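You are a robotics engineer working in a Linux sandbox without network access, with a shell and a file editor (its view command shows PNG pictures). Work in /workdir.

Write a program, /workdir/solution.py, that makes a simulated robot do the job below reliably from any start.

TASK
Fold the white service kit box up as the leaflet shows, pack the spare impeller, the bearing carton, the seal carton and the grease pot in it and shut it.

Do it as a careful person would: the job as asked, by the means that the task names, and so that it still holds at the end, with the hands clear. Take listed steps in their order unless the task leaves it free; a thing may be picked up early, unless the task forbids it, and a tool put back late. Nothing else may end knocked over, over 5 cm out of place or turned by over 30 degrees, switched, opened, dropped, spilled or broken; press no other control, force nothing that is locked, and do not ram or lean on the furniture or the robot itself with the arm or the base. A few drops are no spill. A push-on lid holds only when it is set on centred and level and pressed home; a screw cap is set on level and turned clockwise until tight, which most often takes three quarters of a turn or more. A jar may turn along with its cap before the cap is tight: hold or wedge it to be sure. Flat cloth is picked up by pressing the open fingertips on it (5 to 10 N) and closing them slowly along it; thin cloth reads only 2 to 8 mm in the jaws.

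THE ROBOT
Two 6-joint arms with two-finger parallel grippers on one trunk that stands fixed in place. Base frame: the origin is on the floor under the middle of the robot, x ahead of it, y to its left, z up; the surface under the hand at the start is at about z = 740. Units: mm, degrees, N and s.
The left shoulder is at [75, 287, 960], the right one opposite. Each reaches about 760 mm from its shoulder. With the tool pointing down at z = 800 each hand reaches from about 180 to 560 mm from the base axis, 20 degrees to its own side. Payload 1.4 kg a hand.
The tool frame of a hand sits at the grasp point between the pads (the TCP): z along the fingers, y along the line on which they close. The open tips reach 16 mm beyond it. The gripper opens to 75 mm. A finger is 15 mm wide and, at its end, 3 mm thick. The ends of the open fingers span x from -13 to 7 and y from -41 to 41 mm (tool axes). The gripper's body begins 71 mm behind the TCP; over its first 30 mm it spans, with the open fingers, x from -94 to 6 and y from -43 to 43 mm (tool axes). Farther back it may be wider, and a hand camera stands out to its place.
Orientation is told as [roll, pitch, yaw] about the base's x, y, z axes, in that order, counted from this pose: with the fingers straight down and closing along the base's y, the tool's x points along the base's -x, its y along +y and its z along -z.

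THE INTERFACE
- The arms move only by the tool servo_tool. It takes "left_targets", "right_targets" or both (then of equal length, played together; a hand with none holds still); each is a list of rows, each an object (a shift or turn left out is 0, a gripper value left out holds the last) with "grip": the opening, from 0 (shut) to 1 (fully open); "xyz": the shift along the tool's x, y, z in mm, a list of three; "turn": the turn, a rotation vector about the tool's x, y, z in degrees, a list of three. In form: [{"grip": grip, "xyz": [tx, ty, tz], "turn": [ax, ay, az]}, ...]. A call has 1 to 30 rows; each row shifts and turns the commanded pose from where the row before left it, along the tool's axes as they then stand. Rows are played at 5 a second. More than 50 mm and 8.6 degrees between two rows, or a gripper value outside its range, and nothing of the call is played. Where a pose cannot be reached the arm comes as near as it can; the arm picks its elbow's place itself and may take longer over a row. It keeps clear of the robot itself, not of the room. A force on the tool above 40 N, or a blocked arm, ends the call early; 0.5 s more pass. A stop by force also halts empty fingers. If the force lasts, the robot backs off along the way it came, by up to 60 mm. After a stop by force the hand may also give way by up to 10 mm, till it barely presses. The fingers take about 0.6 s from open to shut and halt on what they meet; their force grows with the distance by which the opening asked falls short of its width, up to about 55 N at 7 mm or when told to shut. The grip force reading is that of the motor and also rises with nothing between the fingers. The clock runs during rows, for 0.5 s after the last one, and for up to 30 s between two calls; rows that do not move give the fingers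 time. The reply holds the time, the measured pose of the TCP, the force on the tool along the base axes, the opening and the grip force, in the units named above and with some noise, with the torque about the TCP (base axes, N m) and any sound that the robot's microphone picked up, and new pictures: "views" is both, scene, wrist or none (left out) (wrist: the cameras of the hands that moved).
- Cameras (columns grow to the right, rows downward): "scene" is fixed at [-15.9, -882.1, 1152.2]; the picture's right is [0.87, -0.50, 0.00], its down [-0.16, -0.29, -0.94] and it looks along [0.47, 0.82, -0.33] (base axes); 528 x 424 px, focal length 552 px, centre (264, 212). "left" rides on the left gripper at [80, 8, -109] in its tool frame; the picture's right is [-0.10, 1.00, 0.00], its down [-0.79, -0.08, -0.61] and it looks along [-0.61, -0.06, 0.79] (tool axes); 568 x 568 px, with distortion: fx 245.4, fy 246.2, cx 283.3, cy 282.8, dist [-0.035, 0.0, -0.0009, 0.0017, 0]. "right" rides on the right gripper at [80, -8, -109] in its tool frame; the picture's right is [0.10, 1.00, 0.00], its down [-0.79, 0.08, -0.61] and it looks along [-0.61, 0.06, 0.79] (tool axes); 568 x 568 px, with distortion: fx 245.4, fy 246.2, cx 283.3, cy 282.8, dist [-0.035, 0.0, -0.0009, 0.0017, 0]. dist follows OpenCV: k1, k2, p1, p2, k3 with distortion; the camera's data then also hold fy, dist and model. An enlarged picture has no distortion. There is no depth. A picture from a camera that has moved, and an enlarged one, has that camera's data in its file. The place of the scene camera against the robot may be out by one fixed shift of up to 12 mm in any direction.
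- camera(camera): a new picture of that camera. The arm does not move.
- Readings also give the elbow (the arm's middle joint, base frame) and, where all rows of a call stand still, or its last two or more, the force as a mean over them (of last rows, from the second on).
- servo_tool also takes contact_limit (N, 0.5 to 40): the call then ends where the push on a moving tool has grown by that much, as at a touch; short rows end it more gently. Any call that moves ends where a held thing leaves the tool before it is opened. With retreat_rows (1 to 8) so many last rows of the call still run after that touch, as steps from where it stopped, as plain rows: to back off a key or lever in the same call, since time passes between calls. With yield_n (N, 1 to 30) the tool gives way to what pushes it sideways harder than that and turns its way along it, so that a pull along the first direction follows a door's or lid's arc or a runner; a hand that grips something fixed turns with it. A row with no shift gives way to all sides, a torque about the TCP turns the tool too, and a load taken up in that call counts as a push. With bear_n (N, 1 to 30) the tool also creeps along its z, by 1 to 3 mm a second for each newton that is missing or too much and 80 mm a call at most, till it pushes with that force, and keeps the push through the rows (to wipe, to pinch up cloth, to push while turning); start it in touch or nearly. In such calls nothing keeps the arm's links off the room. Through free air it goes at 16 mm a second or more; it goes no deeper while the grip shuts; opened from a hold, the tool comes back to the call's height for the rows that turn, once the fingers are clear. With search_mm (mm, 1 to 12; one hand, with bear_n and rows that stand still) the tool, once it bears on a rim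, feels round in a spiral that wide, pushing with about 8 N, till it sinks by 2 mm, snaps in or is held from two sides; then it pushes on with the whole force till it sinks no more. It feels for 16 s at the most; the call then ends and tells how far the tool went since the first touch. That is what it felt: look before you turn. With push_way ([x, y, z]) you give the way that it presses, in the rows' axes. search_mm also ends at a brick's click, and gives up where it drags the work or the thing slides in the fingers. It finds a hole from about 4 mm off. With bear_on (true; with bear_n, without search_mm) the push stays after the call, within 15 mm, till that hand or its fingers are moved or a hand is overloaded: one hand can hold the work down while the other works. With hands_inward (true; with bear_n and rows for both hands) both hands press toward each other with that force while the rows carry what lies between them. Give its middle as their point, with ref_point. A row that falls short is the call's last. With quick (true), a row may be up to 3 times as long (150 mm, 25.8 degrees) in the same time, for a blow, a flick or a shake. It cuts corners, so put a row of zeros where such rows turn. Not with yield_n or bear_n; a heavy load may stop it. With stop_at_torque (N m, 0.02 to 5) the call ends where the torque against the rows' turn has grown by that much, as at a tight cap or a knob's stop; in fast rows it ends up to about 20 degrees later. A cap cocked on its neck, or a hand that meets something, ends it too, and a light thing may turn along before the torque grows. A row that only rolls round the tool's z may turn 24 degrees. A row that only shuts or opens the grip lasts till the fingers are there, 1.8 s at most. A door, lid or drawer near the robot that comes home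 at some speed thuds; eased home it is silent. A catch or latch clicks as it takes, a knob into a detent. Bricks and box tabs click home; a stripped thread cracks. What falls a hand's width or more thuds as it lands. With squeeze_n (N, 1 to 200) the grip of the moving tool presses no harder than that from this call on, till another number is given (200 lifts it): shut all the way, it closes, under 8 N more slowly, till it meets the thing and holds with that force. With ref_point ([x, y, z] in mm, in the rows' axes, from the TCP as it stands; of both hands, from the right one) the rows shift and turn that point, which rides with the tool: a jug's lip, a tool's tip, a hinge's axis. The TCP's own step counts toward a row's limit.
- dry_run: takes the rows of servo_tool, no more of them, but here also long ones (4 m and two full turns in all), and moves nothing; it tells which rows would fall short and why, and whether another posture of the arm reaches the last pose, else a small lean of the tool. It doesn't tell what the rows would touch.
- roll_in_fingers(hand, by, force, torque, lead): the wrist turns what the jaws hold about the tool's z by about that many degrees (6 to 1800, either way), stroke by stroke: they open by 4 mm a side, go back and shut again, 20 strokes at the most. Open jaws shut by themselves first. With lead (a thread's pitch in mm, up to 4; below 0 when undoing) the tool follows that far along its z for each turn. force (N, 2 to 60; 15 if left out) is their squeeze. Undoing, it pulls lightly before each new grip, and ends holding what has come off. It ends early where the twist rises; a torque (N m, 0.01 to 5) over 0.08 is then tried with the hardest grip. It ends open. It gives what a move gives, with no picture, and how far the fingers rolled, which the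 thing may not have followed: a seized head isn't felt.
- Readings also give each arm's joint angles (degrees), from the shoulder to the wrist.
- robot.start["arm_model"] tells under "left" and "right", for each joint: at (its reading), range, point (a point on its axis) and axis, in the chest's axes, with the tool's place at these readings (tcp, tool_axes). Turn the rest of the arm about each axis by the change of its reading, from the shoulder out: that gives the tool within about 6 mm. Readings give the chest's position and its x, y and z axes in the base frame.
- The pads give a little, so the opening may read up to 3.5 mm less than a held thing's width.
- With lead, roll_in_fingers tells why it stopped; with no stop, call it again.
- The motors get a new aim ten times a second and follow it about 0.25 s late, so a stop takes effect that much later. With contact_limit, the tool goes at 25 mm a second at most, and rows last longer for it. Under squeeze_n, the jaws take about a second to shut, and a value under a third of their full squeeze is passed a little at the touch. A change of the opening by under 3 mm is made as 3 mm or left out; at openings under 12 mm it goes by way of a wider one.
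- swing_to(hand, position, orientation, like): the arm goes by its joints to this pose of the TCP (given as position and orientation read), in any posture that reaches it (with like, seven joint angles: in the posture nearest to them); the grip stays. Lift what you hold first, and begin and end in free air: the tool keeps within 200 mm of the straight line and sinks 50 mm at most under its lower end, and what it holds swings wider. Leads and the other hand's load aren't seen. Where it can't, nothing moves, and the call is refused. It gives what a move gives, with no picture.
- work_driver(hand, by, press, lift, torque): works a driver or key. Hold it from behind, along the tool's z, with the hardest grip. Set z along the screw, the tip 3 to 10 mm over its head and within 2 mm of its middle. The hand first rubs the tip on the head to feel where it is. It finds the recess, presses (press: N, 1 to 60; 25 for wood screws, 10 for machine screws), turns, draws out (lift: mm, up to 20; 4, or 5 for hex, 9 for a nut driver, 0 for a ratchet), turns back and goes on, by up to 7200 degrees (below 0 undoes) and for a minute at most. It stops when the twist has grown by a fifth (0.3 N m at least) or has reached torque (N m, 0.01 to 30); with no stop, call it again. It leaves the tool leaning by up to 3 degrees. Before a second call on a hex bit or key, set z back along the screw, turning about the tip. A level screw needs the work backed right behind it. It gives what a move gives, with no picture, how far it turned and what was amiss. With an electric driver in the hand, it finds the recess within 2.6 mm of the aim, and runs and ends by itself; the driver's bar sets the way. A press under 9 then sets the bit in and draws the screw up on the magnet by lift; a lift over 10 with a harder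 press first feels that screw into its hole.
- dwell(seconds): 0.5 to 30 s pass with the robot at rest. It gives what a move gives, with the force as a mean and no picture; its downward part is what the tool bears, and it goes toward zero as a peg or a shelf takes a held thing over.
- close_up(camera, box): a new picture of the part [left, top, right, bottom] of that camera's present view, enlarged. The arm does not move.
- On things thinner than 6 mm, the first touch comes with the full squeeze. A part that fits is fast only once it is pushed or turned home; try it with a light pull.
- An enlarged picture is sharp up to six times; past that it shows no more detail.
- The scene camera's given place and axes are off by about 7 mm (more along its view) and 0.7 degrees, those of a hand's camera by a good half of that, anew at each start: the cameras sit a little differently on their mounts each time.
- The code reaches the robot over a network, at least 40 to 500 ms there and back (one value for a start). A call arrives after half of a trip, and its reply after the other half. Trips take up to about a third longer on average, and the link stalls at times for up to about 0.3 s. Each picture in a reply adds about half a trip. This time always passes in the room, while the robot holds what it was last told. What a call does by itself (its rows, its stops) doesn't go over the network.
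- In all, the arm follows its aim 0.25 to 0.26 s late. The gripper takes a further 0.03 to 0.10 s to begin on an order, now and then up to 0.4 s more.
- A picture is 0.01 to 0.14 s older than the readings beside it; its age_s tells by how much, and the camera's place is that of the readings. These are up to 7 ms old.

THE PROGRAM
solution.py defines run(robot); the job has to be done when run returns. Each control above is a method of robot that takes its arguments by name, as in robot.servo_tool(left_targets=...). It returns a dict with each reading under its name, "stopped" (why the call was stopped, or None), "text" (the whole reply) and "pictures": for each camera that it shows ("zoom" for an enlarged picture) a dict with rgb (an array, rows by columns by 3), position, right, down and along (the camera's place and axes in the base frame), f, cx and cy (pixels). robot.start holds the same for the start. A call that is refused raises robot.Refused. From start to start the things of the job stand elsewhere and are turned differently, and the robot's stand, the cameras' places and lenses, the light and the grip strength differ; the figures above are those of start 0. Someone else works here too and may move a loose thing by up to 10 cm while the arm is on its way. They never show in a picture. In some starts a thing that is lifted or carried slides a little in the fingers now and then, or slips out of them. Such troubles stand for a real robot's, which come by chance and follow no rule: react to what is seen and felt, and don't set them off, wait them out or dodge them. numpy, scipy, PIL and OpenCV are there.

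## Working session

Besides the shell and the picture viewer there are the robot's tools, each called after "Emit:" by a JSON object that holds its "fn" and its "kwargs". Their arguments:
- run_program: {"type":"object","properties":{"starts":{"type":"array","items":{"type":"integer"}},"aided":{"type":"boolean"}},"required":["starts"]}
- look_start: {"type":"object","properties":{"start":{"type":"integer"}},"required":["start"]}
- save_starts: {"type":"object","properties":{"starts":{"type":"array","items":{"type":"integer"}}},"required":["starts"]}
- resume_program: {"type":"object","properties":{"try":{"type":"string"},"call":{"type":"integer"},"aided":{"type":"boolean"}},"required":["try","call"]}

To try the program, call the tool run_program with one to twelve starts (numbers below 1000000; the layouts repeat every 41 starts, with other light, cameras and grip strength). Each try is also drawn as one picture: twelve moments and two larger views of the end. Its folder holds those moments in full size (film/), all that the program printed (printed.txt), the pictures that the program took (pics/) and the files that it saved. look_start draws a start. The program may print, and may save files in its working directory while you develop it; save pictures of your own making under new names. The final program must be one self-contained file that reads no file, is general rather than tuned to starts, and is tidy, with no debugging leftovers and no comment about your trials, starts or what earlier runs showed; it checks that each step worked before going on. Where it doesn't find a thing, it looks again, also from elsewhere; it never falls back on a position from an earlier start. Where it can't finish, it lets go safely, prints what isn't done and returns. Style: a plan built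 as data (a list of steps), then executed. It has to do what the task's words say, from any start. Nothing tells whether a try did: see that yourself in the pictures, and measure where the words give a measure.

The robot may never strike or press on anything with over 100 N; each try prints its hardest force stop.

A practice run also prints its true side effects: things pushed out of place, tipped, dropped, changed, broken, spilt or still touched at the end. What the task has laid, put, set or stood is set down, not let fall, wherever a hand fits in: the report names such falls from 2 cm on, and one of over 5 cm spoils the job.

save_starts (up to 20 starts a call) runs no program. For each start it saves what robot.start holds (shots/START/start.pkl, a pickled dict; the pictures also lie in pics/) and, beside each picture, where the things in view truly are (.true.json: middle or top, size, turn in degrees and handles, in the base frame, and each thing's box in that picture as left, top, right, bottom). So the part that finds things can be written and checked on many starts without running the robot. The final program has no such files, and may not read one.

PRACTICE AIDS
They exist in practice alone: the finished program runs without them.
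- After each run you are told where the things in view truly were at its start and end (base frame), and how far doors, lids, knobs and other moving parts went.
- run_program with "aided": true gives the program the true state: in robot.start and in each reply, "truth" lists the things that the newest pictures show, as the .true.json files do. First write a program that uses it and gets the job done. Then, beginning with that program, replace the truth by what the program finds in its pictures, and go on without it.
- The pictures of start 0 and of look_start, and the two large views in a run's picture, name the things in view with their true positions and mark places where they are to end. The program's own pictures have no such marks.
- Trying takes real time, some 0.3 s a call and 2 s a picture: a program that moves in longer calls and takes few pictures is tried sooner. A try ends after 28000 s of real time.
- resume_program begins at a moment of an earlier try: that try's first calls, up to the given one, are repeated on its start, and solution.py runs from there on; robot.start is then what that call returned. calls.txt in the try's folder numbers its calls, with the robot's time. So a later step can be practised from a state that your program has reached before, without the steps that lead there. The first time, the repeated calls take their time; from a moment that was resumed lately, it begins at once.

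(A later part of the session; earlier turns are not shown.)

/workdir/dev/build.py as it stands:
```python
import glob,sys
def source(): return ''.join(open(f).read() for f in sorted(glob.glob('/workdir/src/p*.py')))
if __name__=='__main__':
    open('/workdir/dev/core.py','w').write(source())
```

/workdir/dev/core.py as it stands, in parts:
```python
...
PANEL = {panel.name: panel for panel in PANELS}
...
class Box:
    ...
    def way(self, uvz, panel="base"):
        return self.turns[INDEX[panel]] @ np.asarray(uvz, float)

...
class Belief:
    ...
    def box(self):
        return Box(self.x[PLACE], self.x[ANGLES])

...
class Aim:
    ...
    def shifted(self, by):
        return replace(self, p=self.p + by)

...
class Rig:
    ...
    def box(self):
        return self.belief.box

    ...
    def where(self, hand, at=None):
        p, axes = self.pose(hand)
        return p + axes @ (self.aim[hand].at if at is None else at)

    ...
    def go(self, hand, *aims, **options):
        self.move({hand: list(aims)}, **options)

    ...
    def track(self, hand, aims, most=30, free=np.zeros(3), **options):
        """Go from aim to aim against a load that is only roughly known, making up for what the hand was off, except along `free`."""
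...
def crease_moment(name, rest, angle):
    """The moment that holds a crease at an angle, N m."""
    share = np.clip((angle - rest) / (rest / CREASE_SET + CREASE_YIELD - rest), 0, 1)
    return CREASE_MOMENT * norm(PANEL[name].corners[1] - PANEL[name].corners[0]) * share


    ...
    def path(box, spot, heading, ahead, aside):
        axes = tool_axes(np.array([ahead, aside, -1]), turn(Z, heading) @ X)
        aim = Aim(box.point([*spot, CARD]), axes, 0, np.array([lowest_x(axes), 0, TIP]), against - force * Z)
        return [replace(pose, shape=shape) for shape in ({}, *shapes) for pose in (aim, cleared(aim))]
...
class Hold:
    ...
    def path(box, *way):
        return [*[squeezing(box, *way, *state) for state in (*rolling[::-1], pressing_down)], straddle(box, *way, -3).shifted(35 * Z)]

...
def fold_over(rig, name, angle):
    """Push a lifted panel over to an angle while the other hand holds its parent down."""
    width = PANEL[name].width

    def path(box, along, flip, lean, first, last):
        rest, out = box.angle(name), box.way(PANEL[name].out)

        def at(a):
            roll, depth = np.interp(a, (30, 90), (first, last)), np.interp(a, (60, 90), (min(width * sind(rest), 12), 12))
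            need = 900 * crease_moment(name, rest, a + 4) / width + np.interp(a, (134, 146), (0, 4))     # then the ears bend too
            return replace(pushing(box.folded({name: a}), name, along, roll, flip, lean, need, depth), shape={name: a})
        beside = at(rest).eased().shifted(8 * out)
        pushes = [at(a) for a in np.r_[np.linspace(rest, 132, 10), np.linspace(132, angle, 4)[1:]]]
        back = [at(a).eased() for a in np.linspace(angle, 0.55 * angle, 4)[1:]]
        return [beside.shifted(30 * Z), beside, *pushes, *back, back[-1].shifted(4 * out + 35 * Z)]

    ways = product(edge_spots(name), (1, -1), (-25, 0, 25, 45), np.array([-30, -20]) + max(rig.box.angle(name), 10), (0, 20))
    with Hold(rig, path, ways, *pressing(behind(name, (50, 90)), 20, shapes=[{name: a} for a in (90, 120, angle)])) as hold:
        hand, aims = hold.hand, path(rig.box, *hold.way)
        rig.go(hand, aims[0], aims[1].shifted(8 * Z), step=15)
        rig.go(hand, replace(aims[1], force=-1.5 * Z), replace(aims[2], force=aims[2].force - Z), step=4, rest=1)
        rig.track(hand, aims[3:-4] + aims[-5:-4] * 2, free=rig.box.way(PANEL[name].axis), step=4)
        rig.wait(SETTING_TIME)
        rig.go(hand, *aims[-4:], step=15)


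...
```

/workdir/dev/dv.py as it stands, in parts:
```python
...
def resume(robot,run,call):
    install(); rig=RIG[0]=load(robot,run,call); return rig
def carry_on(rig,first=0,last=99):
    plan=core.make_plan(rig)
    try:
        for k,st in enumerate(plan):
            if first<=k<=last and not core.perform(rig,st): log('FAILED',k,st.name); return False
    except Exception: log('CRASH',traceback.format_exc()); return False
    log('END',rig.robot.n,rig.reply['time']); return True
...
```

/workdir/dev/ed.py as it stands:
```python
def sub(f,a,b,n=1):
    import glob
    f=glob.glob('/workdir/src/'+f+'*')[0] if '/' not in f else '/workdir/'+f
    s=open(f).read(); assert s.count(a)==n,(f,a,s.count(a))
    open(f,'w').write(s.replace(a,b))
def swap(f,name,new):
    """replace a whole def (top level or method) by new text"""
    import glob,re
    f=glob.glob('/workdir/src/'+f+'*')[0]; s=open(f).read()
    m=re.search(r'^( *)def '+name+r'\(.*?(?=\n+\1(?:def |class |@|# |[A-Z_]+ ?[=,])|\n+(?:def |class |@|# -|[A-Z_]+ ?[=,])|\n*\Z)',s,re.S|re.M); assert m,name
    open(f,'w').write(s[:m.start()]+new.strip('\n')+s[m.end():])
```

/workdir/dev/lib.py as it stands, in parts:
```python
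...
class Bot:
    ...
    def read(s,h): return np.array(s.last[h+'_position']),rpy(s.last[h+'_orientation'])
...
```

```bash
cd /workdir; dev/lifts 082; dev/tr 082 200
```

```text
1  7,24w63/0 7,23w63/0 9,25w63/6 8,25w63/10 8,22w63/10=4 8,22w63/9=9 8,23w62/10=14 8,22w62/9=22 7,20w61/9=31 -> 11
12  12,27w63/0 11,26w63/0 10,24w63/6 9,24w63/10 8,23w63/10=4 8,22w63/8=8 9,23w62/10=14 9,21w62/9=22 8,20w61/8=31 -> 10
19  9,26w64/0 10,24w64/0 9,25w64/7 9,25w64/11 8,23w64/10=5 8,23w63/9=9 9,22w63/7=13 8,21w62/9=20 7,21w61/7=30 -> 10
20  0,23w64/0 0,23w64/0 3,24w62/5 3,23w57/12 8,28w57/10=3 8,24w56/10=8 7,23w56/8=13 7,23w56/14=20 7,20w55/9=28 -> 9
27  3,30w64/1 4,27w64/1 5,25w63/6 6,25w63/11 8,20w63/10=4 7,21w63/9=8 8,22w62/10=14 7,22w62/10=22 5,20w61/8=31 -> 10
32  5,18w64/0 5,22w64/1 5,24w63/6 4,24w63/10 6,22w63/9=3 6,24w63/8=8 9,25w62/8=15 8,22w62/10=22 7,22w61/9=31 -> 10
39  2,25w64/1 2,25w64/0 2,24w61/6 3,26w61/10 5,23w61/9=4 7,23w61/9=8 6,21w60/9=14 6,21w60/9=22 5,21w59/8=30 -> 10
42  5,22w64/1 7,22w64/1 7,24w64/6 6,23w64/15 6,23w63/14=4 8,23w63/13=8 8,23w63/10=14 7,24w62/13=22 8,20w61/11=31 -> 9
50  1,30w64/1 0,28w64/1 7,30w60/17 5,29w60/10 8,21w59/9=4 9,20w59/8=8 9,22w59/8=14 7,21w58/8=22 8,20w58/8=30 -> 10
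68  4,24w64/1 4,24w64/0 5,24w63/6 5,26w63/11 7,25w63/10=3 7,22w62/9=8 8,23w62/10=14 6,22w62/10=22 7,20w60/8=30 -> 9
73  2,20w64/0 3,22w64/0 4,22w63/8 3,23w63/8 5,22w63/7=4 7,23w63/15=8 8,24w62/12=14 9,24w62/10=21 7,21w60/10=30 -> 9
9  3,21w64/2 3,22w64/2 3,24w62/5 3,23w57/8 4,31w57/8=4 5,27w57/7=8 6,22w57/13=13 7,22w56/11=20 5,20w55/8=28 -> 10
== 082_start1
 #93 fold right side up: 135[RS=13] 177[RS=15] 219[RS=17] 261[RS=24] 315[RS=83]
== 082_start12
== 082_start19
== 082_start20
 #28 lift right side: 54:stopped in row 6 (right hand): hel 65[RS=0] 113[RS=9]
== 082_start27
== 082_start32
 #79 fold left side up: 79:there is no place for box at which 81[LS=10] 81:there is no place for box at which 83[LS=10] 153[LS=11]x3 255[LS=85]
== 082_start39
== 082_start42
 #31 lift right side: 43:stopped in row 5 (right hand): hel 52[RS=0] 125[RS=9]
 #125 fold right side up: 167[RS=11] ODD188 stopped in row 4 (right hand): the force 188:stopped in row 4 (right hand): for 199[RS=11] 229[RS=12] 271[RS=14] 301[RS=82]
== 082_start50
== 082_start68
 #97 fold right side up: 169:arms can't do that together where  171[RS=9] 227[RS=87]
== 082_start73
 #79 fold left side up: 79:there is no place for box at which 81[LS=9] 81:there is no place for box at which 83[LS=9] 153[LS=11]x2 213[LS=84]
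== 082_start9
 #73 fold right side up: 103[RS=10] 145[RS=11] ODD166 stopped in row 4 (left hand): the force  166:stopped in row 4 (left hand): forc 177[RS=11] 219[RS=84]
```

```bash
cd /workdir; for s in 1 9 42 32; do echo "== $s"; grep -E "pair|fold_over|track|SEEN|ODD" runs/082_start$s/log.txt | awk '/fold_over/{f=1;n=0} {if($2=="track"){n++; if(n>4) next}; print}' | awk '/pair.*\(\(-?[0-9.]+\), -?1,/{p=1} p' | head -42| cut -c1-150; done
```

```text
== 1
  pair ('right', ((-49.7), -1, 25, (-9.4), 0), (((46.5), (-59.9)), 135, -0.2, -0.4))
113 fold_over r@162,50,6 e4,0,-2 r0,-2,-1 F1,-1,-0 w0/37
114 fold_over r@162,50,0 e12,0,1 r0,-4,-1 F-7,-7,-11 w0/37
115 track r@141,54,9 e-6,4,-2 r2,0,-1 F-6,-2,1 w0/36 box419,-98,741,-170,0 RS=18
116 track r@134,54,21 e-12,4,-2 r2,1,-1 F-4,1,6 w0/36 RS=33
117 track r@102,54,43 e-41,4,11 r2,7,-1 F0,-1,0 w0/36 RS=13
118 track r@113,53,38 e-40,3,8 r2,7,-2 F1,-1,1 w0/36
130 fold_over r@107,52,73 e-7,2,-2 r2,0,-1 F0,1,2 w0/37
SEEN 135 t310 s0.92 RBE=0 RFE=0 RS=13 @420,-97,-170 d-15,-1,-0
  pair ('left', ((0, -120), 90, -0.2, -0.4), ((50, 160), 180, -0.2, 0))
SEEN 147 t347 s0.99 @412,-104,-173 d-15,-1,0
  pair ('right', ((-49.7), -1, 25, (-7.5), 0), (((46.5), (-59.9)), 135, -0.2, -0.4))
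155 fold_over r@163,48,7 e5,-1,-0 r0,-1,-0 F0,0,-0 w0/41
156 fold_over r@161,49,0 e11,-1,1 r1,-4,0 F-6,-6,-10 w0/40
157 track r@140,54,8 e-6,4,-2 r2,0,-1 F-6,-1,2 w0/40 box418,-98,741,-169,0 RS=21
158 track r@133,53,20 e-12,3,-3 r2,2,-1 F-3,-1,5 w0/40 RS=35
159 track r@131,53,30 e-11,3,-2 r2,1,-1 F-2,0,3 w0/41 RS=21
160 track r@93,55,45 e-41,5,7 r2,8,-2 F-1,0,0 w0/40 RS=15
172 fold_over r@107,53,72 e-7,3,-2 r2,1,0 F-1,1,2 w0/40
SEEN 177 t409 s0.94 RBE=0 RFE=0 RS=15 @419,-97,-169 d-15,-2,0
  pair ('left', ((50, -120), 90, -0.2, -0.4), ((50, 160), 180, -0.2, 0))
SEEN 189 t449 s1.00 @412,-106,-172 d-16,-2,-1
  pair ('right', ((-49.7), -1, 25, (-5.1), 0), (((46.5), (-59.9)), 135, -0.2, -0.4))
197 fold_over r@163,48,8 e5,-2,-0 r0,-1,-0 F0,0,-1 w0/38
198 fold_over r@163,50,0 e13,0,-0 r0,-4,-0 F-5,-3,-5 w0/37
199 track r@141,53,9 e-5,3,-3 r2,0,-1 F-5,-2,1 w0/38 box416,-101,741,-170,0 RS=24
200 track r@132,53,20 e-11,4,-3 r2,2,-1 F-5,0,3 w0/38 RS=39
201 track r@130,53,29 e-12,3,-3 r2,2,-1 F-4,-1,3 w0/38 RS=41
202 track r@95,55,43 e-38,5,4 r2,7,-2 F-1,0,0 w0/38 box418,-100,741,-169,0 RS=17
214 fold_over r@109,54,72 e-5,4,-2 r2,1,0 F-1,0,2 w0/38
SEEN 219 t511 s0.97 RBE=0 RFE=0 RS=17 @418,-100,-169 d-16,-1,0
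  pair ('left', ((50, -120), 90, -0.2, 0), ((50, 220), 180, -0.2, 0))
SEEN 231 t556 s0.99 @399,-106,-167 d-15,-1,-0
  pair ('right', ((-49.7), -1, 25, (-2.9), 0), (((6.5), (-59.9)), 135, -0.2, -0.4))
239 fold_over r@161,47,9 e3,-3,-2 r0,-1,-0 F0,0,-1 w0/37
240 fold_over r@151,51,0 e1,2,-3 r1,-2,-0 F-4,-1,-2 w0/37
241 track r@148,52,9 e2,2,-4 r1,-2,-1 F-6,-2,0 w0/36 RS=27
242 track r@131,56,22 e-7,6,-4 r1,0,-1 F-5,-2,3 w0/37 box405,-103,741,-164,0 RS=43
243 track r@123,55,30 e-13,5,-5 r2,1,-1 F-3,0,4 w0/36 RS=52
244 track r@121,55,36 e-11,5,-5 r2,1,-1 F-3,-2,3 w0/36 RS=54
256 fold_over r@106,52,72 e-8,2,-3 r1,0,0 F0,0,1 w0/37
SEEN 261 t616 s0.99 RBE=0 RFE=0 RS=24 @406,-103,-164 d-15,-1,-1
== 9
  pair ('left', ((49.7), 1, 25, np.int64(-10), 0), (((6.5), (59.9)), 225, -0.2, 0.4))
81 fold_over l@161,-49,6 e3,0,-2 r0,-1,0 F0,1,-0 w0/39
82 fold_over l@162,-49,-0 e12,1,1 r0,-4,1 F-6,3,-7 w0/39
83 track l@144,-51,10 e-3,-1,-1 r0,0,1 F-7,1,3 w0/38 box388,30,741,163,0 RS=20
84 track l@139,-52,21 e-5,-2,-2 r0,0,1 F-5,0,4 w0/38 RS=30
85 track l@97,-53,46 e-40,-3,13 r-1,8,1 F0,0,1 w0/39 box390,30,741,162,0 RS=10
86 track l@117,-52,38 e-36,-3,9 r-1,7,1 F1,0,2 w0/38
98 fold_over l@108,-56,75 e-6,-6,-1 r-2,1,1 F0,0,1 w0/38
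SEEN 103 t234 s0.94 RBE=0 RFE=0 RS=10 @390,30,162 d5,7,0
  pair ('left', ((50, -50), 180, -0.2, 0), ((-50, 220), 270, 0.1, 0))
SEEN 115 t262 s0.94 @387,28,163 d6,7,1
  pair ('left', ((49.7), 1, 25, np.int64(-10), 0), (((6.5), (59.9)), 225, -0.2, 0.4))
123 fold_over l@163,-52,6 e5,-2,-2 r0,-1,0 F0,1,-0 w0/39
124 fold_over l@158,-52,0 e9,-2,1 r0,-3,1 F-5,4,-9 w0/39
125 track l@142,-53,9 e-5,-3,-2 r-1,0,1 F-8,3,1 w0/39 box391,26,741,162,0 RS=20
126 track l@136,-54,22 e-8,-4,-1 r-1,1,1 F-4,0,4 w0/38 RS=29
127 track l@97,-54,46 e-44,-4,14 r-1,8,1 F-1,0,1 w0/38 box393,25,741,162,0 RS=11
128 track l@117,-55,38 e-36,-5,9 r-1,7,1 F1,0,1 w0/39
140 fold_over l@107,-58,74 e-7,-8,-1 r-2,0,0 F0,-1,2 w0/39
SEEN 145 t319 s0.94 RBE=0 RFE=0 RS=11 @393,25,162 d5,7,0
  pair ('left', ((50, -120), 180, -0.2, 0), ((-50, 220), 180, 0.1, 0.4))
SEEN 157 t346 s0.95 @387,29,164 d6,7,-0
  pair ('left', ((49.7), 1, 25, (-9.7), 0), (((6.5), (59.9)), 225, -0.2, 0.4))
165 fold_over l@162,-51,6 e4,-2,-1 r0,-2,0 F-1,0,-0 w0/37
ODD 166 stopped in row 4 (left hand): the force on the tool passed its limit at 40 N (the readings are from after the stop); the commanded pose is now
166 fold_over l@156,-47,3 e0,0,0 r0,0,0 F-1,0,0 w0/0
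SEEN 177 t385 s0.95 RBE=0 RFE=0 RS=11 @390,27,163 d6,7,0
  pair ('left', ((50, -120), 180, -0.2, 0), ((-50, 220), 180, -0.2, 0))
SEEN 189 t412 s0.95 @384,29,164 d5,7,0
  pair ('left', ((49.7), 1, 25, (-9.8), 0), (((6.5), (59.9)), 225, -0.2, 0.4))
197 fold_over l@163,-51,5 e5,-1,-2 r0,-1,0 F0,0,-1 w0/37
198 fold_over l@160,-50,0 e10,0,1 r0,-3,1 F-6,6,-12 w0/36
199 track l@147,-50,9 e0,-1,-2 r0,-1,1 F-7,1,2 w0/37 RS=20
200 track l@141,-51,21 e0,-1,-3 r0,-1,1 F-5,0,3 w0/37 RS=35
201 track l@133,-51,30 e0,-1,-3 r-1,0,-0 F-4,-1,3 w0/37 RS=48
202 track l@120,-51,39 e-4,-2,-1 r-1,1,-0 F-6,0,0 w0/37 RS=65
214 fold_over l@108,-52,78 e-6,-3,2 r0,1,-0 F0,0,1 w0/36 RS=84 RFE=-7 RBE=-7
SEEN 219 t469 s0.92 RBE=-7 RFE=-7 RS=84 @386,28,164 d5,7,-0
== 42
  pair ('right', ((-49.7), -1, 25, np.int64(-10), 0), (((6.5), (-59.9)), 180, 0.1, 0))
145 fold_over r@162,47,7 e4,-3,-1 r0,-1,0 F0,0,-2 w0/40
146 fold_over r@147,51,0 e-3,1,1 r0,-1,-0 F-4,-1,-2 w0/40
147 track r@139,53,11 e-8,3,-0 r1,0,-1 F-7,-2,3 w0/40 box407,-102,741,-164,0 RS=21
148 track r@134,54,21 e-13,4,-1 r1,2,-1 F-3,0,4 w0/40 RS=28
149 track r@104,60,39 e-41,11,7 r2,8,-1 F0,-1,2 w0/40 RS=11
150 track r@115,58,40 e-40,8,6 r1,7,-1 F0,1,2 w0/40
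162 fold_over r@107,49,77 e-6,-1,1 r0,1,0 F0,0,1 w0/40
SEEN 167 t333 s0.96 RBE=0 RFE=0 RS=11 @408,-102,-164 d-15,-2,-0
  pair ('left', ((50, -120), 90, -0.2, 0), ((50, 160), 180, -0.2, 0))
SEEN 179 t362 s0.99 @397,-102,-166 d-16,-2,-0
  pair ('right', ((-49.7), -1, 25, (-9.5), 0), (((6.5), (-59.9)), 180, 0.1, 0))
187 fold_over r@162,47,6 e5,-2,-1 r0,-1,1 F1,0,-1 w0/40
ODD 188 stopped in row 4 (right hand): the force on the tool passed its limit at 40 N (the readings are from after the stop); the commanded pose is no
188 fold_over r@157,45,2 e0,0,0 r0,0,0 F-1,0,-0 w0/0
SEEN 199 t400 s0.99 RBE=0 RFE=0 RS=11 @399,-101,-165 d-15,-2,-1
  pair ('right', ((-49.7), -1, 25, (-9.3), 0), (((6.5), (-59.9)), 180, 0.1, 0))
207 fold_over r@163,48,7 e5,-1,-1 r0,-1,1 F1,0,-2 w0/40
208 fold_over r@147,52,-0 e-3,2,0 r0,-1,-0 F-4,0,-2 w0/40
209 track r@143,53,9 e-4,4,-2 r1,0,-1 F-6,-2,2 w0/40 box402,-99,741,-164,0 RS=21
210 track r@133,56,21 e-11,6,-2 r1,2,-1 F-5,-2,5 w0/40 box405,-99,741,-163,0 RS=32
211 track r@102,62,41 e-39,12,8 r2,7,-2 F-1,0,1 w0/40 RS=12
212 track r@124,58,35 e-29,8,3 r1,6,-1 F1,0,1 w0/40
224 fold_over r@110,50,76 e-4,0,0 r0,1,0 F0,0,0 w0/40
SEEN 229 t458 s0.99 RBE=0 RFE=0 RS=12 @405,-99,-163 d-16,-2,-0
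  pair ('left', ((0, -120), 90, -0.2, -0.4), ((50, 160), 180, -0.2, 0))
SEEN 241 t486 s0.99 @400,-106,-166 d-16,-2,-0
  pair ('right', ((-49.7), -1, 25, (-8.1), 0), (((6.5), (-59.9)), 180, 0.1, 0))
249 fold_over r@162,48,8 e5,-2,0 r0,-1,0 F0,-1,-1 w0/39
250 fold_over r@147,53,0 e-3,3,1 r1,0,-0 F-3,-1,-2 w0/40
251 track r@143,54,10 e-3,4,-1 r1,0,-1 F-6,-2,2 w0/39 box402,-105,741,-165,0 RS=23
252 track r@135,56,19 e-8,6,-3 r1,1,-1 F-4,0,4 w0/39 box404,-104,741,-164,0 RS=34
253 track r@127,56,31 e-12,7,-0 r1,2,-1 F-2,0,1 w0/40 RS=14
254 track r@98,60,43 e-35,10,6 r2,7,-1 F-2,0,-0 w0/40
266 fold_over r@108,52,76 e-5,2,1 r0,1,0 F0,1,1 w0/40
SEEN 271 t542 s0.99 RBE=0 RFE=0 RS=14 @405,-104,-164 d-16,-2,-0
  pair ('right', ((-49.7), -1, 25, (-6.3), 0), (((6.5), (-59.9)), 180, 0.1, 0))
279 fold_over r@162,50,8 e4,0,1 r0,-1,-0 F1,0,-1 w0/40
280 fold_over r@147,54,-1 e-3,5,-0 r1,0,-0 F-4,-1,-3 w0/40
281 track r@145,54,9 e-1,4,-2 r1,-1,-1 F-6,-1,2 w0/40 box406,-103,741,-163,0 RS=24
282 track r@138,55,20 e-3,5,-2 r1,0,-1 F-5,-2,2 w0/40 RS=38
283 track r@128,55,28 e-7,6,-3 r1,1,-1 F-4,-1,4 w0/40 RS=52
== 32
  pair ('right', ((-49.7), -1, 25, np.int64(-10), 0), (((-6.5), (59.9)), 180, 0.1, 0))
131 fold_over r@-160,-48,8 e-3,2,0 r1,1,-1 F0,1,-1 w0/39
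132 fold_over r@-146,-53,0 e3,-3,1 r0,0,-0 F4,0,-2 w0/38
133 track r@-138,-55,13 e8,-6,2 r0,-1,-1 F5,1,3 w0/38 box381,-175,741,22,0 LS=24
134 track r@-136,-56,21 e11,-6,1 r0,-2,-1 F5,1,3 w0/39 LS=27
135 track r@-116,-65,33 e27,-15,3 r-2,-5,-2 F0,1,0 w0/39 LS=11
136 track r@-117,-62,40 e29,-12,5 r-1,-6,-2 F2,0,1 w0/38
148 fold_over r@-109,-53,76 e4,-3,1 r-1,-1,1 F1,-1,1 w0/39
SEEN 153 t342 s0.94 LBE=0 LFE=0 LS=11 @382,-175,22 d-15,2,0
  pair ('right', ((-49.7), -1, 25, np.int64(-10), 0), (((-6.5), (59.9)), 180, 0.1, 0))
161 fold_over r@-159,-48,7 e-1,2,-0 r0,0,1 F0,-2,-1 w0/36
162 fold_over r@-147,-53,0 e3,-3,1 r0,0,-0 F6,1,-3 w0/36
163 track r@-139,-55,11 e7,-6,0 r0,-1,-1 F5,1,2 w0/36 box385,-174,741,23,0 LS=24
164 track r@-137,-55,22 e9,-5,0 r0,-2,-2 F4,1,2 w0/36 LS=28
165 track r@-115,-64,34 e26,-15,4 r-2,-5,-2 F1,1,2 w0/36 LS=11
166 track r@-117,-61,39 e28,-11,5 r-1,-6,-2 F1,1,2 w0/36
178 fold_over r@-110,-53,76 e4,-3,1 r0,-1,0 F0,-2,1 w0/36
SEEN 183 t405 s0.95 LBE=0 LFE=0 LS=11 @385,-174,23 d-15,2,1
  pair ('right', ((-50, -50), 180, -0.2, 0), ((50, 220), 90, -0.2, -0.4))
SEEN 195 t432 s0.97 @381,-177,22 d-16,1,0
  pair ('right', ((-49.7), -1, 25, (-9.8), 0), (((-6.5), (59.9)), 180, 0.1, 0))
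203 fold_over r@-160,-48,8 e-3,1,0 r1,1,-0 F0,0,-0 w0/34
204 fold_over r@-146,-56,0 e4,-6,1 r0,-1,-0 F5,1,-2 w0/34
205 track r@-140,-57,12 e6,-7,1 r0,-1,-2 F4,1,3 w0/34 box383,-176,741,23,0 LS=24
206 track r@-136,-58,21 e9,-8,-0 r0,-2,-1 F4,0,4 w0/34 LS=29
207 track r@-116,-65,34 e25,-15,4 r-2,-5,-2 F1,0,1 w0/34 LS=11
208 track r@-116,-62,40 e28,-13,5 r0,-5,-3 F-1,1,2 w0/34
220 fold_over r@-110,-53,76 e4,-4,1 r0,-1,1 F1,0,0 w0/34
SEEN 225 t492 s0.95 LBE=-0 LFE=0 LS=11 @384,-176,24 d-15,2,-0
  pair ('right', ((-49.7), -1, 25, (-9.9), 0), (((-6.5), (59.9)), 180, 0.1, 0))
233 fold_over r@-160,-49,8 e-2,1,1 r1,1,-0 F0,0,-1 w0/37
234 fold_over r@-146,-56,-0 e3,-6,0 r0,0,-0 F6,1,-2 w0/37 box385,-175,741,24,0
235 track r@-143,-55,11 e3,-5,0 r0,0,-1 F5,1,2 w0/37 LS=24
236 track r@-138,-55,20 e5,-5,-1 r0,-1,-2 F4,0,4 w0/38 LS=35
237 track r@-131,-55,30 e7,-6,-1 r0,-1,-1 F4,1,4 w0/38 LS=47
238 track r@-124,-55,37 e6,-6,-1 r0,-1,-1 F5,-1,2 w0/38 LS=58
250 fold_over r@-110,-52,76 e4,-2,0 r-1,-1,1 F0,-1,0 w0/38 LS=85 LFE=-7 LBE=-7
SEEN 255 t556 s0.94 LBE=-7 LFE=-7 LS=85 @386,-175,24 d-14,2,1
```

```bash
cd /workdir; grep -E "^ *16[4-7]\b" runs/082_start9/calls.txt | cut -c1-600; grep -B4 -A6 "^ODD 166" runs/082_start9/log.txt | cut -c1-400; grep -B6 -A12 "^ODD" runs/082_start20/log.txt | cut -c1-230;  grep -B8 -A8 "^ODD 43" runs/082_start42/log.txt | cut -c1-230
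```

```text
164 363.5 s camera
165 364.9 s servo_tool
166 366.1 s servo_tool
167 367.0 s servo_tool
161 land r@5,64,12 e-1,4,-1 r1,0,-1 F0,1,-0 w0/36
162 land r@5,63,6 e-2,3,3 r1,0,-1 F1,-1,-6 w0/36
163 land r@5,63,7 e0,-1,0 r0,0,-0 F0,3,-18 w0/37
165 fold_over l@162,-51,6 e4,-2,-1 r0,-2,0 F-1,0,-0 w0/37
ODD 166 stopped in row 4 (left hand): the force on the tool passed its limit at 40 N (the readings are from after the stop); the commanded pose is now the measured one []
166 fold_over l@156,-47,3 e0,0,0 r0,0,0 F-1,0,0 w0/0
SAYS 166 fold the right side up: stopped in row 4 (left hand): the force on the tool passed its limit at 40 N (the readings are from after the stop); the commanded pose is now the measured one
167 let_go l@159,-48,2 e3,-1,-0 r0,-1,0 F1,1,-2 w0/0 r@1,59,6 e0,0,0 r0,0,-0 F-1,0,-4 w0/37
168 let_go r@7,55,10 e6,-3,3 r-1,-2,-0 F-2,0,-3 w14/0
169 let_go r@-9,70,62 e3,-2,-0 r0,0,1 F0,0,0 w14/0
170 let_go l@154,-48,3 e-5,0,1 r0,1,0 F3,-1,-2 w14/0 box390,27,741,163,0
48 travel r@-238,325,49 e2,-5,-5 r0,-1,0 F-3,0,0 w75/0
ITEM 49 seal r off7 @590,-344,740 d-3,-3 y0 tilt0
50 shift_ite r@-263,330,26 e1,-1,-2 r0,0,-0 F-3,0,-0 w75/0
51 shift_ite r@-260,330,-3 e3,-1,-3 r0,-1,-1 F-2,0,-6 w75/0
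52 shift_ite r@-260,330,-3 e4,-1,-3 r0,-1,-1 F-2,0,-6 w75/0
53 shift_ite r@-264,330,-3 e0,0,-3 r0,0,-1 F-1,0,-3 w42/17
ODD 54 stopped in row 6 (right hand): the held thing left the tool; the commanded pose is now the measured one []
54 shift_ite r@-269,330,41 e0,0,0 r0,0,0 F0,0,2 w31/0
SAYS 54 lift the right side: stopped in row 6 (right hand): the held thing left the tool; the commanded pose is now the measured one
55 let_go l@-75,-465,44 e1,1,-1 r0,0,-0 F1,-1,-1 w64/0 r@-266,331,39 e3,1,-2 r0,0,-0 F-1,0,-1 w20/0
56 let_go l@-75,-463,41 e1,2,-3 r1,0,0 F0,0,-1 w75/0
57 let_go l@-77,-464,106 e-2,1,2 r0,0,-0 F0,0,2 w75/0
58 let_go r@-262,330,35 e4,-1,-3 r0,-1,0 F0,0,-1 w34/0
59 let_go r@-246,328,93 e-2,-1,0 r0,0,1 F4,-1,0 w34/0
61 travel l@19,-345,262 e3,2,2 r-1,0,0 F2,1,-1 w75/0
63 travel r@46,293,263 e1,0,3 r0,0,0 F2,0,-1 w75/0
SEEN 65 t138 s0.94 RS=0 @311,-22,-177 d2,-6,-0
69 travel r@-238,324,51 e2,-3,-3 r0,-1,0 F-3,0,0 w75/0
ITEM 70 seal r off7 @591,-342,740 d-2,-4 y-0 tilt0
35 travel r@-186,239,53 e1,-2,-2 r0,0,0 F-1,0,0 w75/0
ITEM 36 seal r off31 @381,-256,740 d-13,-2 y-1 tilt0
37 travel r@-196,249,53 e0,1,-2 r0,0,0 F1,1,-0 w75/0
ITEM 38 seal r off2 @381,-258,740 d-13,-4 y-1 tilt0
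39 shift_ite r@-183,246,25 e2,2,-3 r1,0,-0 F1,0,-0 w75/0
40 shift_ite r@-183,245,-2 e2,1,-2 r1,0,-0 F0,-1,-3 w75/0
41 shift_ite r@-183,245,-2 e2,1,-2 r0,0,-0 F0,-1,-4 w75/0
42 shift_ite r@-185,244,-3 e1,0,-3 r0,0,-0 F0,0,-3 w42/20
ODD 43 stopped in row 5 (right hand): the held thing left the tool; the commanded pose is now the measured one []
43 shift_ite r@-188,243,41 e0,0,0 r0,0,0 F0,0,2 w31/0 sea402,-256,749,-137,0
SAYS 43 lift the right side: stopped in row 5 (right hand): the held thing left the tool; the commanded pose is now the measured one
44 let_go r@-188,244,39 e0,1,-1 r0,0,-0 F1,0,-1 w19/0
45 let_go r@-187,244,38 e1,0,-1 r0,0,0 F-1,0,-1 w33/0
46 let_go r@-189,242,101 e-2,-2,2 r0,0,1 F0,-1,-0 w33/0
48 travel l@106,-265,259 e-2,-1,-1 r0,0,-0 F0,-1,-1 w75/0
50 travel r@-113,337,261 e0,0,1 r0,0,-0 F2,0,-0 w75/0
SEEN 52 t99 s0.91 RS=0 @303,37,160 d-12,-2,-0
```

```bash
cd /workdir; cat src/p5_packing.py
```

```text
# --------------------------------------------------------------------------- keeping track of things

def survey(rig):
    """Find the blank, the bench and the items, and learn the errors of the arms and cameras."""
    views = list(rig.first.values())
    find_blank(rig, views)
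    rig.bench = find_bench(views, rig.box)
    for hand in HANDS:
        s, middle, fingers_seen = side_of(hand), rig.box.point([0, 30, 0]), False
        out = unit((middle - shoulder(hand)) * [1, 1, 0])
        near = middle - out * max((middle - shoulder(hand)) @ out - 400, 30) + 110 * Z
        aims = [Aim(np.array([350, -380.0 * s, 950]), turn(Z, -5 * s) @ DOWN @ turn(Y, -25), FULL_OPENING)]
        for heading, pitch, roll, back in ((0, 10, 0, 40), (-60, 25, 20, -10), (60, 25, -25, 20), (0, 40, 0, 30), (80, 15, 25, -20)):
            axes = turn(cross(out, Z), pitch) @ turn(out, roll * s) @ tool_axes(-Z, turn(Z, heading * s) @ -out)
            aims.append(Aim(near - out * back, axes, FULL_OPENING))
        for aim in aims:
            if min(rig.margins(hand, [aim], rig.box).values()) > 3:
                rig.approach(hand, aim)
                fingers_seen = fingers_seen or rig.belief.see_fingers(rig.view(hand, (170, 130, 400, 360)))
                views.append(rig.view(hand))
                rig.belief.see_box(views[-1])
        rig.park(hand)
    views += look_round(rig)
    for view in views:
        view.eye, view.axes = rig.belief.camera(*view.source, rig.belief.x)
    rig.bench = find_bench(views, rig.box)
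    spot_items(rig, views)


def find_blank(rig, views):
    """Try the flat blank either way round; if neither fits, look from the watch posts too."""
    for _ in range(2):
        fits = []
        for yaw in (0, 180):
            belief = deepcopy(rig.belief)
            belief.x[PLACE] = find_box(views, Box((420, 0, yaw), 0 * rig.box.angles), np.arange(yaw - 90, yaw + 90, 6))
            belief.nudged(15, 3)
            fits.append((sum(belief.see_box(copy(view)) or 0 for view in views) / len(views), belief))
        share, belief = max(fits, key=lambda fit: fit[0])
        rig.belief.x[PLACE] = belief.x[PLACE]
        if share > 0.55:
            rig.belief = belief
            for view in views:
                view.eye, view.axes = belief.camera(*view.source, belief.x)
            return
        rig.bench = find_bench(views, rig.box)
        views = look_round(rig)
    raise Trouble("the blank was not found")


def look_round(rig):
    """Whole pictures from both watch posts and from the fixed camera."""
    for hand in sorted(HANDS, key=lambda hand: -rig.aim[hand].p[2]):
        rig.park(hand)
    return [rig.view(camera) for camera in (*HANDS, "scene")]


def inspect(rig, likely):
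    """Measure the box from both watch posts; `likely` gives the creases that may have moved and their likely angles."""
    former = deepcopy(rig.belief)
    for name, angle in likely.items():
        rig.belief.expect(name, angle, 20)
    rig.belief.nudged(5, 2)
    try:
        rig.belief = measure_box(rig, former.box, list(likely))
    except Trouble:
        rig.belief = former
        raise
    for item in rig.items:
        if item.inside is not None:
            item.place = rig.box.point(item.inside)


def measure_box(rig, before, unsure):
    """The belief that fits the box best: it is sought where it should be, then farther and farther afield."""
    for hand in sorted(HANDS, key=lambda hand: -rig.aim[hand].p[2]):
        rig.park(hand)
    fits = []
    for reach in (0, 60, 220):
        belief = deepcopy(rig.belief)
        if reach:
            yaws = belief.x[PLACE][2] + np.arange(-1, 1.01, 20 / reach) * reach / 4
            belief.x[PLACE] = find_box(look_round(rig), belief.box, yaws, reach)
        corners = np.r_[belief.box.corners(), Box(belief.box.place, before.angles).corners()]
        views = [rig.close_view(hand, corners, 20) for hand in HANDS]
        fits.append(fit_box(belief, views, before, unsure))
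        if fits[-1][0] > 0.7:
            break
    share, belief = max(fits, key=lambda fit: fit[0])
    if share < 0.5:
        raise Trouble("the box can't be made out")
    return belief


def fit_box(belief, views, before, unsure):
    """Find the box's place by its sure parts, then the unsure creases; returns the share of rim found and the belief.

    If that moves the box, the creases are sought once more from its new place."""
    for _ in range(3):
        trial = deepcopy(belief)
        if unsure:
            rough = deepcopy(belief)
            for view in views:
                rough.see_box(view, unsure)
            box = rough.box
            box = find_shape(views, [box, box.folded({name: before.angle(name) for name in unsure})], unsure)
            trial.x[PLACE] = box.place
            for name in unsure:
                trial.expect(name, box.angle(name), 2)
        start = trial.box
        share = np.mean([trial.see_box(view) or 0 for view in views])
        if norm(trial.box.corners(["base"]) - start.corners(["base"])).max() < 3:
            break
        belief.x[PLACE] = trial.x[PLACE]
    return share, trial


def spot_items(rig, views):
    """Find the items that are lost, or whose places these views show bare."""
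    for item in rig.items:
        if item.place is None or (bare_table(views, item.top(0.5)).mean() > 0.7
                                  and max(view.at(view.mask(item.colour), item.top(0.5)).mean() for view in views) < 0.2):
            place = find_item(views, item, rig.bench, rig.box)
            if place is not None:
                item.settle(place + Z * CARD * (rig.box.distances(place[None] + CARD * Z).min() < 2), rig.box)


def search(rig, item):
    """Look for a lost item from one place after another."""
    views = look_round(rig)
    posts = [(hand, x, y, heading) for x, y, heading in ((350, 380, 5), (400, 130, -30), (300, 450, 40)) for hand in HANDS]
    for hand, x, y, heading in posts:
        spot_items(rig, views)
        if item.place is not None:
            return
        s = side_of(hand)
        with suppress(Trouble):
            rig.approach(hand, Aim(np.array([x, -s * y, 960.0]), turn(Z, -s * heading) @ DOWN @ turn(Y, -20), FULL_OPENING))
            views.append(rig.view(hand))
    raise Trouble(f"the {item.name} was not found")


# --------------------------------------------------------------------------- handling the items

SLOTS = list(product((-44, 44), (-32, 30)))     # where the items go: clear of the wings and the flap


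def gripping(item, place, heading, pitch, opening, **rest):
    """The fingertips stand on either side of an item, level with its underside."""
    axes = turn(Z, heading) @ DOWN @ turn(Y, -pitch)
    return Aim(place, axes, opening, np.array([lowest_x(axes), 0, TIP]), item=item, **rest)


def taking(item):
    def path(box, heading, pitch):
        low = gripping(item, item.place, heading, pitch, FULL_OPENING)
        return [low.backed(55).shifted(-12 * low.axes[:, 0]), low.shifted(28 * Z), low]
    return path


def setting(item):
    def path(box, spot, heading, pitch):
        low = gripping(item, np.array(spot), heading, pitch, item.width, bite=12)
        loose = replace(low, opening=min(item.width + 14, FULL_OPENING), bite=0)
        height = 40 + 40 * (spot[2] > TABLE + 1)
        return [low.shifted(height * Z), low, loose, loose.shifted(height * Z)]
    return path


def sight_item(rig, hand, item):
    """Measure an item's place in a close picture; returns by how much it was off, or None if it isn't there."""
    view = rig.close_view(hand, item.corners(), 45)
    seen = fit_item(view, item)
    if seen is None and item.inside is not None and view.at(view.mask("card") & ~view.mask(item.colour), item.top(0.5)).mean() < 0.5:
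        return 0
    if seen is None:
        return item.lose()
    shift, turned = seen.place - item.place, item.square * ((seen.yaw - item.yaw + 45) % 90 - 45)
    item.settle(seen.place, rig.box)
    item.yaw += turned
    return norm(shift) + abs(turned) / 2


def plan_shift(rig, item, spots, headings, pitches):
    """The hand, and its ways to take an item and to set it down; a carton is best taken square on."""
    options = []
    for skews in ((0,), (-12, 12), (-24, 24)) if item.square else ((-30, 0, 30),):
        grips = [item.yaw + quarter + skew for quarter in range(0, 360, 90) for skew in skews]
        for hand, pitch in product(HANDS, pitches):
            takes = rig.rank(taking(item), product(grips, [pitch]), [hand])
            sets = takes and rig.rank(setting(item), product(spots, headings, [pitch]), [hand])
            if sets:
                score = soft_min([takes[0].score, sets[0].score, 14]) - abs(pitch) / 15 - item.square * skews[-1] / 3
                options.append((score, hand, takes[0].way, sets[0].way))
    if not options:
        raise OutOfReach(f"the {item.name} can't be reached")
    return max(options, key=lambda option: option[0])[1:]


def shift_item(rig, item, spots, headings, pitches):
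    """Take an item and set it down at one of these spots."""
    for _ in range(7):
        if item.place is None:
            search(rig, item)
        hand, (heading, pitch), (spot, *way) = plan_shift(rig, item, spots, headings, pitches)
        rig.approach(hand, taking(item)(rig.box, heading, pitch)[0])
        yaw, off = item.yaw, sight_item(rig, hand, item)
        if off is not None and off < 9:
            break
    else:
        raise Trouble(f"the {item.name} can't be made out")
    _, over, low = taking(item)(rig.box, heading + item.yaw - yaw, pitch)
    rig.go(hand, over, step=15, rest=1)
    rig.go(hand, low.shifted(4 * Z), replace(low, force=-1.5 * Z), step=6, rest=1)
    rise = rig.where(hand)[2] - low.p[2]
    if rise > 13:
        raise Trouble(f"a finger landed on the {item.name}")
    low = low.shifted(max(rise + 0.5, 0) * Z)
    rig.go(hand, low, rest=1)
    rig.held[hand] = held = replace(low, opening=item.width, bite=12)
    rig.go(hand, held, rest=5, squeeze_n=20)
    rig.go(hand, held.shifted(40 * Z), step=10, rest=1)
    if abs(rig.opening(hand) - item.width) > 8:
        raise Trouble(f"the {item.name} is not in the fingers")
    box, spot = rig.box, np.array(spot)
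    rig.approach(hand, setting(item)(box, spot, *way)[0])
    if spot[2] > TABLE + 1:
        rig.look(hand)
        spot = rig.box.point(box.local(spot))
    set_down(rig, hand, spot, *way)


def set_down(rig, hand, spot, heading, pitch):
    """Lower the held item until it bears on what is under it, then let go."""
    item = rig.held[hand].item
    above, low, loose, clear = setting(item)(rig.box, spot, heading, pitch)
    rig.go(hand, above, low.shifted(12 * Z), step=10, rest=1)
    rig.go(hand, replace(low, force=-3 * Z), step=4, rest=2)
    rise = max(rig.where(hand)[2] - low.p[2], 0) * Z
    rig.go(hand, low.shifted(rise), rest=1)
    rig.go(hand, loose.shifted(rise), rest=3, squeeze_n=200)
    del rig.held[hand]
    item.settle(low.p, rig.box)
    item.yaw, item.missed = heading, ()
    rig.go(hand, clear, step=12, rest=1)
    sight_item(rig, hand, item)


def set_aside(rig, item, places):
    """Put an item on a bare spot that the box, at any of these places, leaves free."""
    spots = rig.bench.spots
    others = [thing.distances(spots) - 75 for thing in rig.items if thing is not item and thing.place is not None]
    free = np.min([Box(place, rig.box.angles).distances(spots).min(0) - 115 for place in places] + others, 0) > 0
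    spots = spots[free & (abs(spots[:, 1]) > 380) & (spots[:, 1] * item.place[1] > 0)]
    spots = spots[np.argsort(norm(abs(spots[:, :2]) - [380, 450]))[:4]]
    shift_item(rig, item, list(map(tuple, spots)), range(-90, 91, 30), (-18, 0, 15, 30, 45))


def rake(rig, item, distance=130):
    """Draw an item nearer that lies too far for a grip: the arm reaches out flat and the fingertips press on its top."""
    def path(box, heading, dip, roll):
        out = turn(Z, heading) @ X
        axes = tool_axes(out * cosd(dip) - Z * sind(dip), -Z) @ turn(Z, roll)
        top = Aim(item.place + item.height * Z + 5 * out, axes, 0, np.array([lowest_x(axes), 0, TIP]), -3.5 * Z - 1.2 * out, item=item)
        drawn = top.shifted(-distance * out)
        return [top.eased().shifted(40 * Z - 30 * out), top, drawn, drawn.eased().shifted(50 * Z)]

    hand, way = rig.choose(path, product(range(-30, 31, 10), (20, 27, 35), (-90, -75, -60, 60, 75, 90)))
    rig.approach(hand, path(rig.box, *way)[0])
    if sight_item(rig, hand, item) is None:
        raise Trouble(f"the {item.name} can't be made out")
    _, top, drawn, clear = path(rig.box, *way)
    rig.land({hand: top})
    start = rig.where(hand)
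    rig.go(hand, drawn, step=8, rest=2)
    item.place = item.place + (rig.where(hand) - start) * [1, 1, 0]
    rig.go(hand, rig.here(hand), clear, step=15)


def packed(item):
    return item.inside is not None and abs(item.inside[:2] - SLOTS).max(1).min() < 13


def pack(rig, item):
    """Put an item in a free corner of the tray, after first fetching it nearer if need be."""
    if item.place is None:
        search(rig, item)
    box = rig.box
    spots = [box.point([*slot, CARD]) for slot in SLOTS]
    spots = [tuple(spot) for spot in spots
             if all(thing is item or thing.place is None or thing.distances(spot) > item.width / 2 + 3 for thing in rig.items)]
    own_row = [spot for spot in spots if (spot[1] - box.origin[1]) * item.place[1] > 0]
    for choice in (own_row, spots):
        with suppress(OutOfReach):
            return shift_item(rig, item, choice, box.place[2] + np.arange(0, 360, 90 if item.square else 30), (0, 15))
    for fetch in (partial(set_aside, places=[box.place]), rake):
        with suppress(OutOfReach):
            return fetch(rig, item)
    item.lose()
    raise Trouble(f"the {item.name} is out of reach")
```

```bash
cd /workdir/dev; cat > /tmp/e.py <<'E'
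from ed import *
sub('p4','''            need = 900 * crease_moment(name, rest, a + 4) / width + np.interp(a, (134, 146), (0, 4))     # then the ears bend too
''','''            need = np.interp(a, (22, 36, 60, 90), (900, 1150, 1150, 900)) * crease_moment(name, rest, a + 4) / width
            need += np.interp(a, (134, 146), (0, 4))        # then the ears bend too
''')
sub('p4','''        hand, aims = hold.hand, path(rig.box, *hold.way)
        rig.go(hand, aims[0], aims[1].shifted(8 * Z), step=15)
        rig.go(hand, replace(aims[1], force=-1.5 * Z), replace(aims[2], force=aims[2].force - Z), step=4, rest=1)
        rig.track(hand, aims[3:-4] + aims[-5:-4] * 2, free=rig.box.way(PANEL[name].axis), step=4)
''','''        hand, aims, out = hold.hand, path(rig.box, *hold.way), rig.box.way(PANEL[name].out)
        rig.go(hand, aims[0], aims[1].shifted(8 * Z), step=15)
        rig.go(hand, replace(aims[1], force=-Z), step=3, rest=1)
        off = Z * np.clip((rig.where(hand) - aims[1].p)[2], -2, 3)
        rig.go(hand, aims[1].shifted(off + 1.5 * Z), aims[2].shifted(off + 1.5 * Z), aims[3].shifted(off - 2 * Z), step=3, rest=1)
        off = off + out * np.clip((rig.where(hand) - aims[3].p) @ out, -12, 0)
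        aims = [aim.shifted(off) for aim in aims]
        rig.go(hand, *[aim.shifted(-3 * Z) for aim in aims[4:6]], step=3)
        rig.track(hand, aims[6:-4] + aims[-5:-4] * 2, free=rig.box.way(PANEL[name].axis), step=4)
''')
E
PYTHONPATH=. python3 /tmp/e.py; python3 build.py; cat > ../solution.py <<'E'
import sys; sys.path.insert(0,'/workdir/dev')
from dv import *
def run(robot):
    carry_on(resume(robot,'082_start1',93),1,1)
E
ls ../runs/082_start1/ck ../runs/082_start9/ck ../runs/082_start42/ck ../runs/082_start32/ck | tr '\n' ' '
```

```text
../runs/082_start1/ck: 105.pkl 135.pkl 147.pkl 177.pkl 189.pkl 219.pkl 231.pkl 261.pkl 273.pkl 285.pkl 29.pkl 315.pkl 73.pkl 93.pkl  ../runs/082_start32/ck: 111.pkl 123.pkl 153.pkl 183.pkl 195.pkl 225.pkl 255.pkl 33.pkl 59.pkl 79.pkl 81.pkl 83.pkl  ../runs/082_start42/ck: 105.pkl 125.pkl 137.pkl 167.pkl 179.pkl 199.pkl 229.pkl 241.pkl 271.pkl 301.pkl 31.pkl 52.pkl 93.pkl  ../runs/082_start9/ck: 103.pkl 115.pkl 145.pkl 157.pkl 177.pkl 189.pkl 219.pkl 24.pkl 53.pkl 73.pkl 
```

Emit:
{"fn": "resume_program", "kwargs": {"try": "082_start1", "call": 93, "aided": true}}

```text
start 1: the program ran to its end; ended at 256 s after 12 calls; force stops 0; side effects: none; picture: runs/083_start1/film.png
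truly, at the start (base frame, mm): white service kit box middle [303.0, 37.0, 741.0], turned 160.0 degrees; spare impeller middle [312.0, 327.0, 749.0], turned 17.0 degrees; white service kit box inside top [302.0, 35.0, 743.0], turned 160.0 degrees; bearing carton middle [402.0, 371.0, 748.0], turned 163.0 degrees; seal carton middle [394.0, -254.0, 749.0], turned -134.0 degrees; grease pot middle [491.0, -368.0, 749.0], turned -115.0 degrees; white service kit box inner wall middle [360.0, 196.0, 741.0], turned to -0.0 degrees (shut 90.0, open 0.0); white service kit box wall top middle [351.0, 170.0, 741.0], turned to -0.0 degrees (shut 90.0, open 0.0); white service kit box left back ear middle [380.0, -110.0, 741.0], turned to 0.0 degrees (shut 90.0, open 0.0); white service kit box front wall middle [341.0, 143.0, 741.0], turned to -0.0 degrees (shut 90.0, open 0.0); white service kit box back wall middle [265.0, -69.0, 741.0], turned to -0.0 degrees (shut 90.0, open 0.0); white service kit box left lid wing middle [333.0, -210.0, 741.0], turned to 0.0 degrees (shut 90.0, open 0.0); white service kit box lid middle [229.0, -169.0, 741.0], turned to 0.0 degrees (shut 90.0, open 0.0); white service kit box left front ear middle [456.0, 101.0, 741.0], turned to -0.0 degrees (shut 90.0, open 0.0); white service kit box right front ear middle [226.0, 184.0, 741.0], turned to -0.0 degrees (shut 90.0, open 0.0); white service kit box left side middle [418.0, -5.0, 741.0], turned to 0.0 degrees (shut 90.0, open 0.0)
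truly, at the end (base frame, mm): white service kit box middle [404.0, -103.0, 742.0], turned -166.0 degrees; spare impeller middle [312.0, 327.0, 749.0], turned 17.0 degrees; white service kit box inside top [404.0, -105.0, 743.0], turned -166.0 degrees; bearing carton middle [402.0, 371.0, 748.0], turned 163.0 degrees; white service kit box right back ear middle [314.0, -241.0, 746.0], turned to 0.0 degrees (shut 90.0, open 0.0); white service kit box right lid wing middle [351.0, -346.0, 742.0], turned to 0.2 degrees (shut 90.0, open 0.0); white service kit box lid middle [458.0, -315.0, 741.0], turned to 0.0 degrees (shut 90.0, open 0.0); white service kit box back wall middle [432.0, -212.0, 742.0], turned to -0.0 degrees (shut 90.0, open 0.0); white service kit box right side middle [286.0, -133.0, 746.0], turned to 10.6 degrees (shut 90.0, open 0.0); white service kit box lid flap middle [483.0, -415.0, 742.0], turned to 0.4 degrees (shut 90.0, open 0.0); white service kit box inner wall middle [362.0, 61.0, 742.0], turned to -0.0 degrees (shut 90.0, open 0.0); white service kit box left lid wing middle [567.0, -291.0, 742.0], turned to 0.2 degrees (shut 90.0, open 0.0); white service kit box left back ear middle [550.0, -181.0, 742.0], turned to 0.0 degrees (shut 90.0, open 0.0); white service kit box right front ear middle [259.0, -24.0, 746.0], turned to 0.0 degrees (shut 90.0, open 0.0); white service kit box wall top middle [369.0, 34.0, 742.0], turned to 0.6 degrees (shut 90.0, open 0.0); white service kit box front wall middle [376.0, 6.0, 742.0], turned to -0.0 degrees (shut 90.0, open 0.0)
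truly, parts that move: white service kit box inner wall turns from 90 (shut) to 0 (open) degrees: -0 at the start, -0 to -0 on the way, -0 at the end; white service kit box wall top turns from 90 (shut) to 0 (open) degrees: -0 at the start, -0 to 0.6 on the way, 0.6 at the end; white service kit box left back ear turns from 90 (shut) to 0 (open) degrees: 0 at the start, 0 to 0 on the way, 0 at the end; white service kit box front wall turns from 90 (shut) to 0 (open) degrees: -0 at the start, -0.1 to 0.1 on the way, -0 at the end; white service kit box back wall turns from 90 (shut) to 0 (open) degrees: -0 at the start, -0.1 to -0 on the way, -0 at the end; white service kit box left lid wing turns from 90 (shut) to 0 (open) degrees: 0 at the start, 0 to 0.2 on the way, 0.2 at the end; white service kit box lid turns from 90 (shut) to 0 (open) degrees: 0 at the start, 0 to 0 on the way, 0 at the end; white service kit box left front ear turns from 90 (shut) to 0 (open) degrees: -0 at the start, -0 to 0.1 on the way, 0.1 at the end
```

```bash
cd /workdir; cat runs/083_start1/log.txt | tail -22 | cut -c1-200
```

```text
    def pf(rig,step): log('STEP',rig.robot.n,step.name); return _pf(rig,step)
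                                                                ~~~^^^^^^^^^^
  File "/workdir/dev/core.py", line 2402, in perform
    if not step.stance or went_well(rig, step, take_stance, step):
                          ~~~~~~~~~^^^^^^^^^^^^^^^^^^^^^^^^^^^^^^
  File "/workdir/dev/core.py", line 2388, in went_well
    action(rig, *arguments)
    ~~~~~~^^^^^^^^^^^^^^^^^
  File "/workdir/dev/core.py", line 2359, in take_stance
    inspect(rig, dict.fromkeys(("back wall", "lid") if rig.box.angle("back wall") > 10 else ()))
    ~~~~~~~^^^^^^^^^^^^^^^^^^^^^^^^^^^^^^^^^^^^^^^^^^^^^^^^^^^^^^^^^^^^^^^^^^^^^^^^^^^^^^^^^^^^^
  File "/workdir/dev/dv.py", line 106, in ins
    save(rig,'')
    ~~~~^^^^^^^^
  File "/workdir/dev/dv.py", line 35, in save
    d['first']={k:small(v) for k,v in rig.first.items()}
                  ~~~~~^^^
  File "/workdir/dev/dv.py", line 31, in small
    v=copy(v); v.rgb=v.rgb.astype(np.uint8); v.masks={}; v.__dict__.pop('red',None); v.__dict__.pop('bright',None); return v
                     ^^^^^^^^^^^^
AttributeError: 'NoneType' object has no attribute 'astype'
```

```bash
cd /workdir; python3 - <<'E'
s=open('dev/dv.py').read()
s=s.replace("v=copy(v); v.rgb=v.rgb.astype(np.uint8);","v=copy(v); v.rgb=None if v.rgb is None else v.rgb.astype(np.uint8);")
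open('dev/dv.py','w').write(s)
E
cat > solution.py <<'E'
import sys; sys.path.insert(0,'/workdir/dev')
from dv import *
def run(robot):
    carry_on(resume(robot,'082_start1',93),1,1)
E
```

```text
(no output)
```

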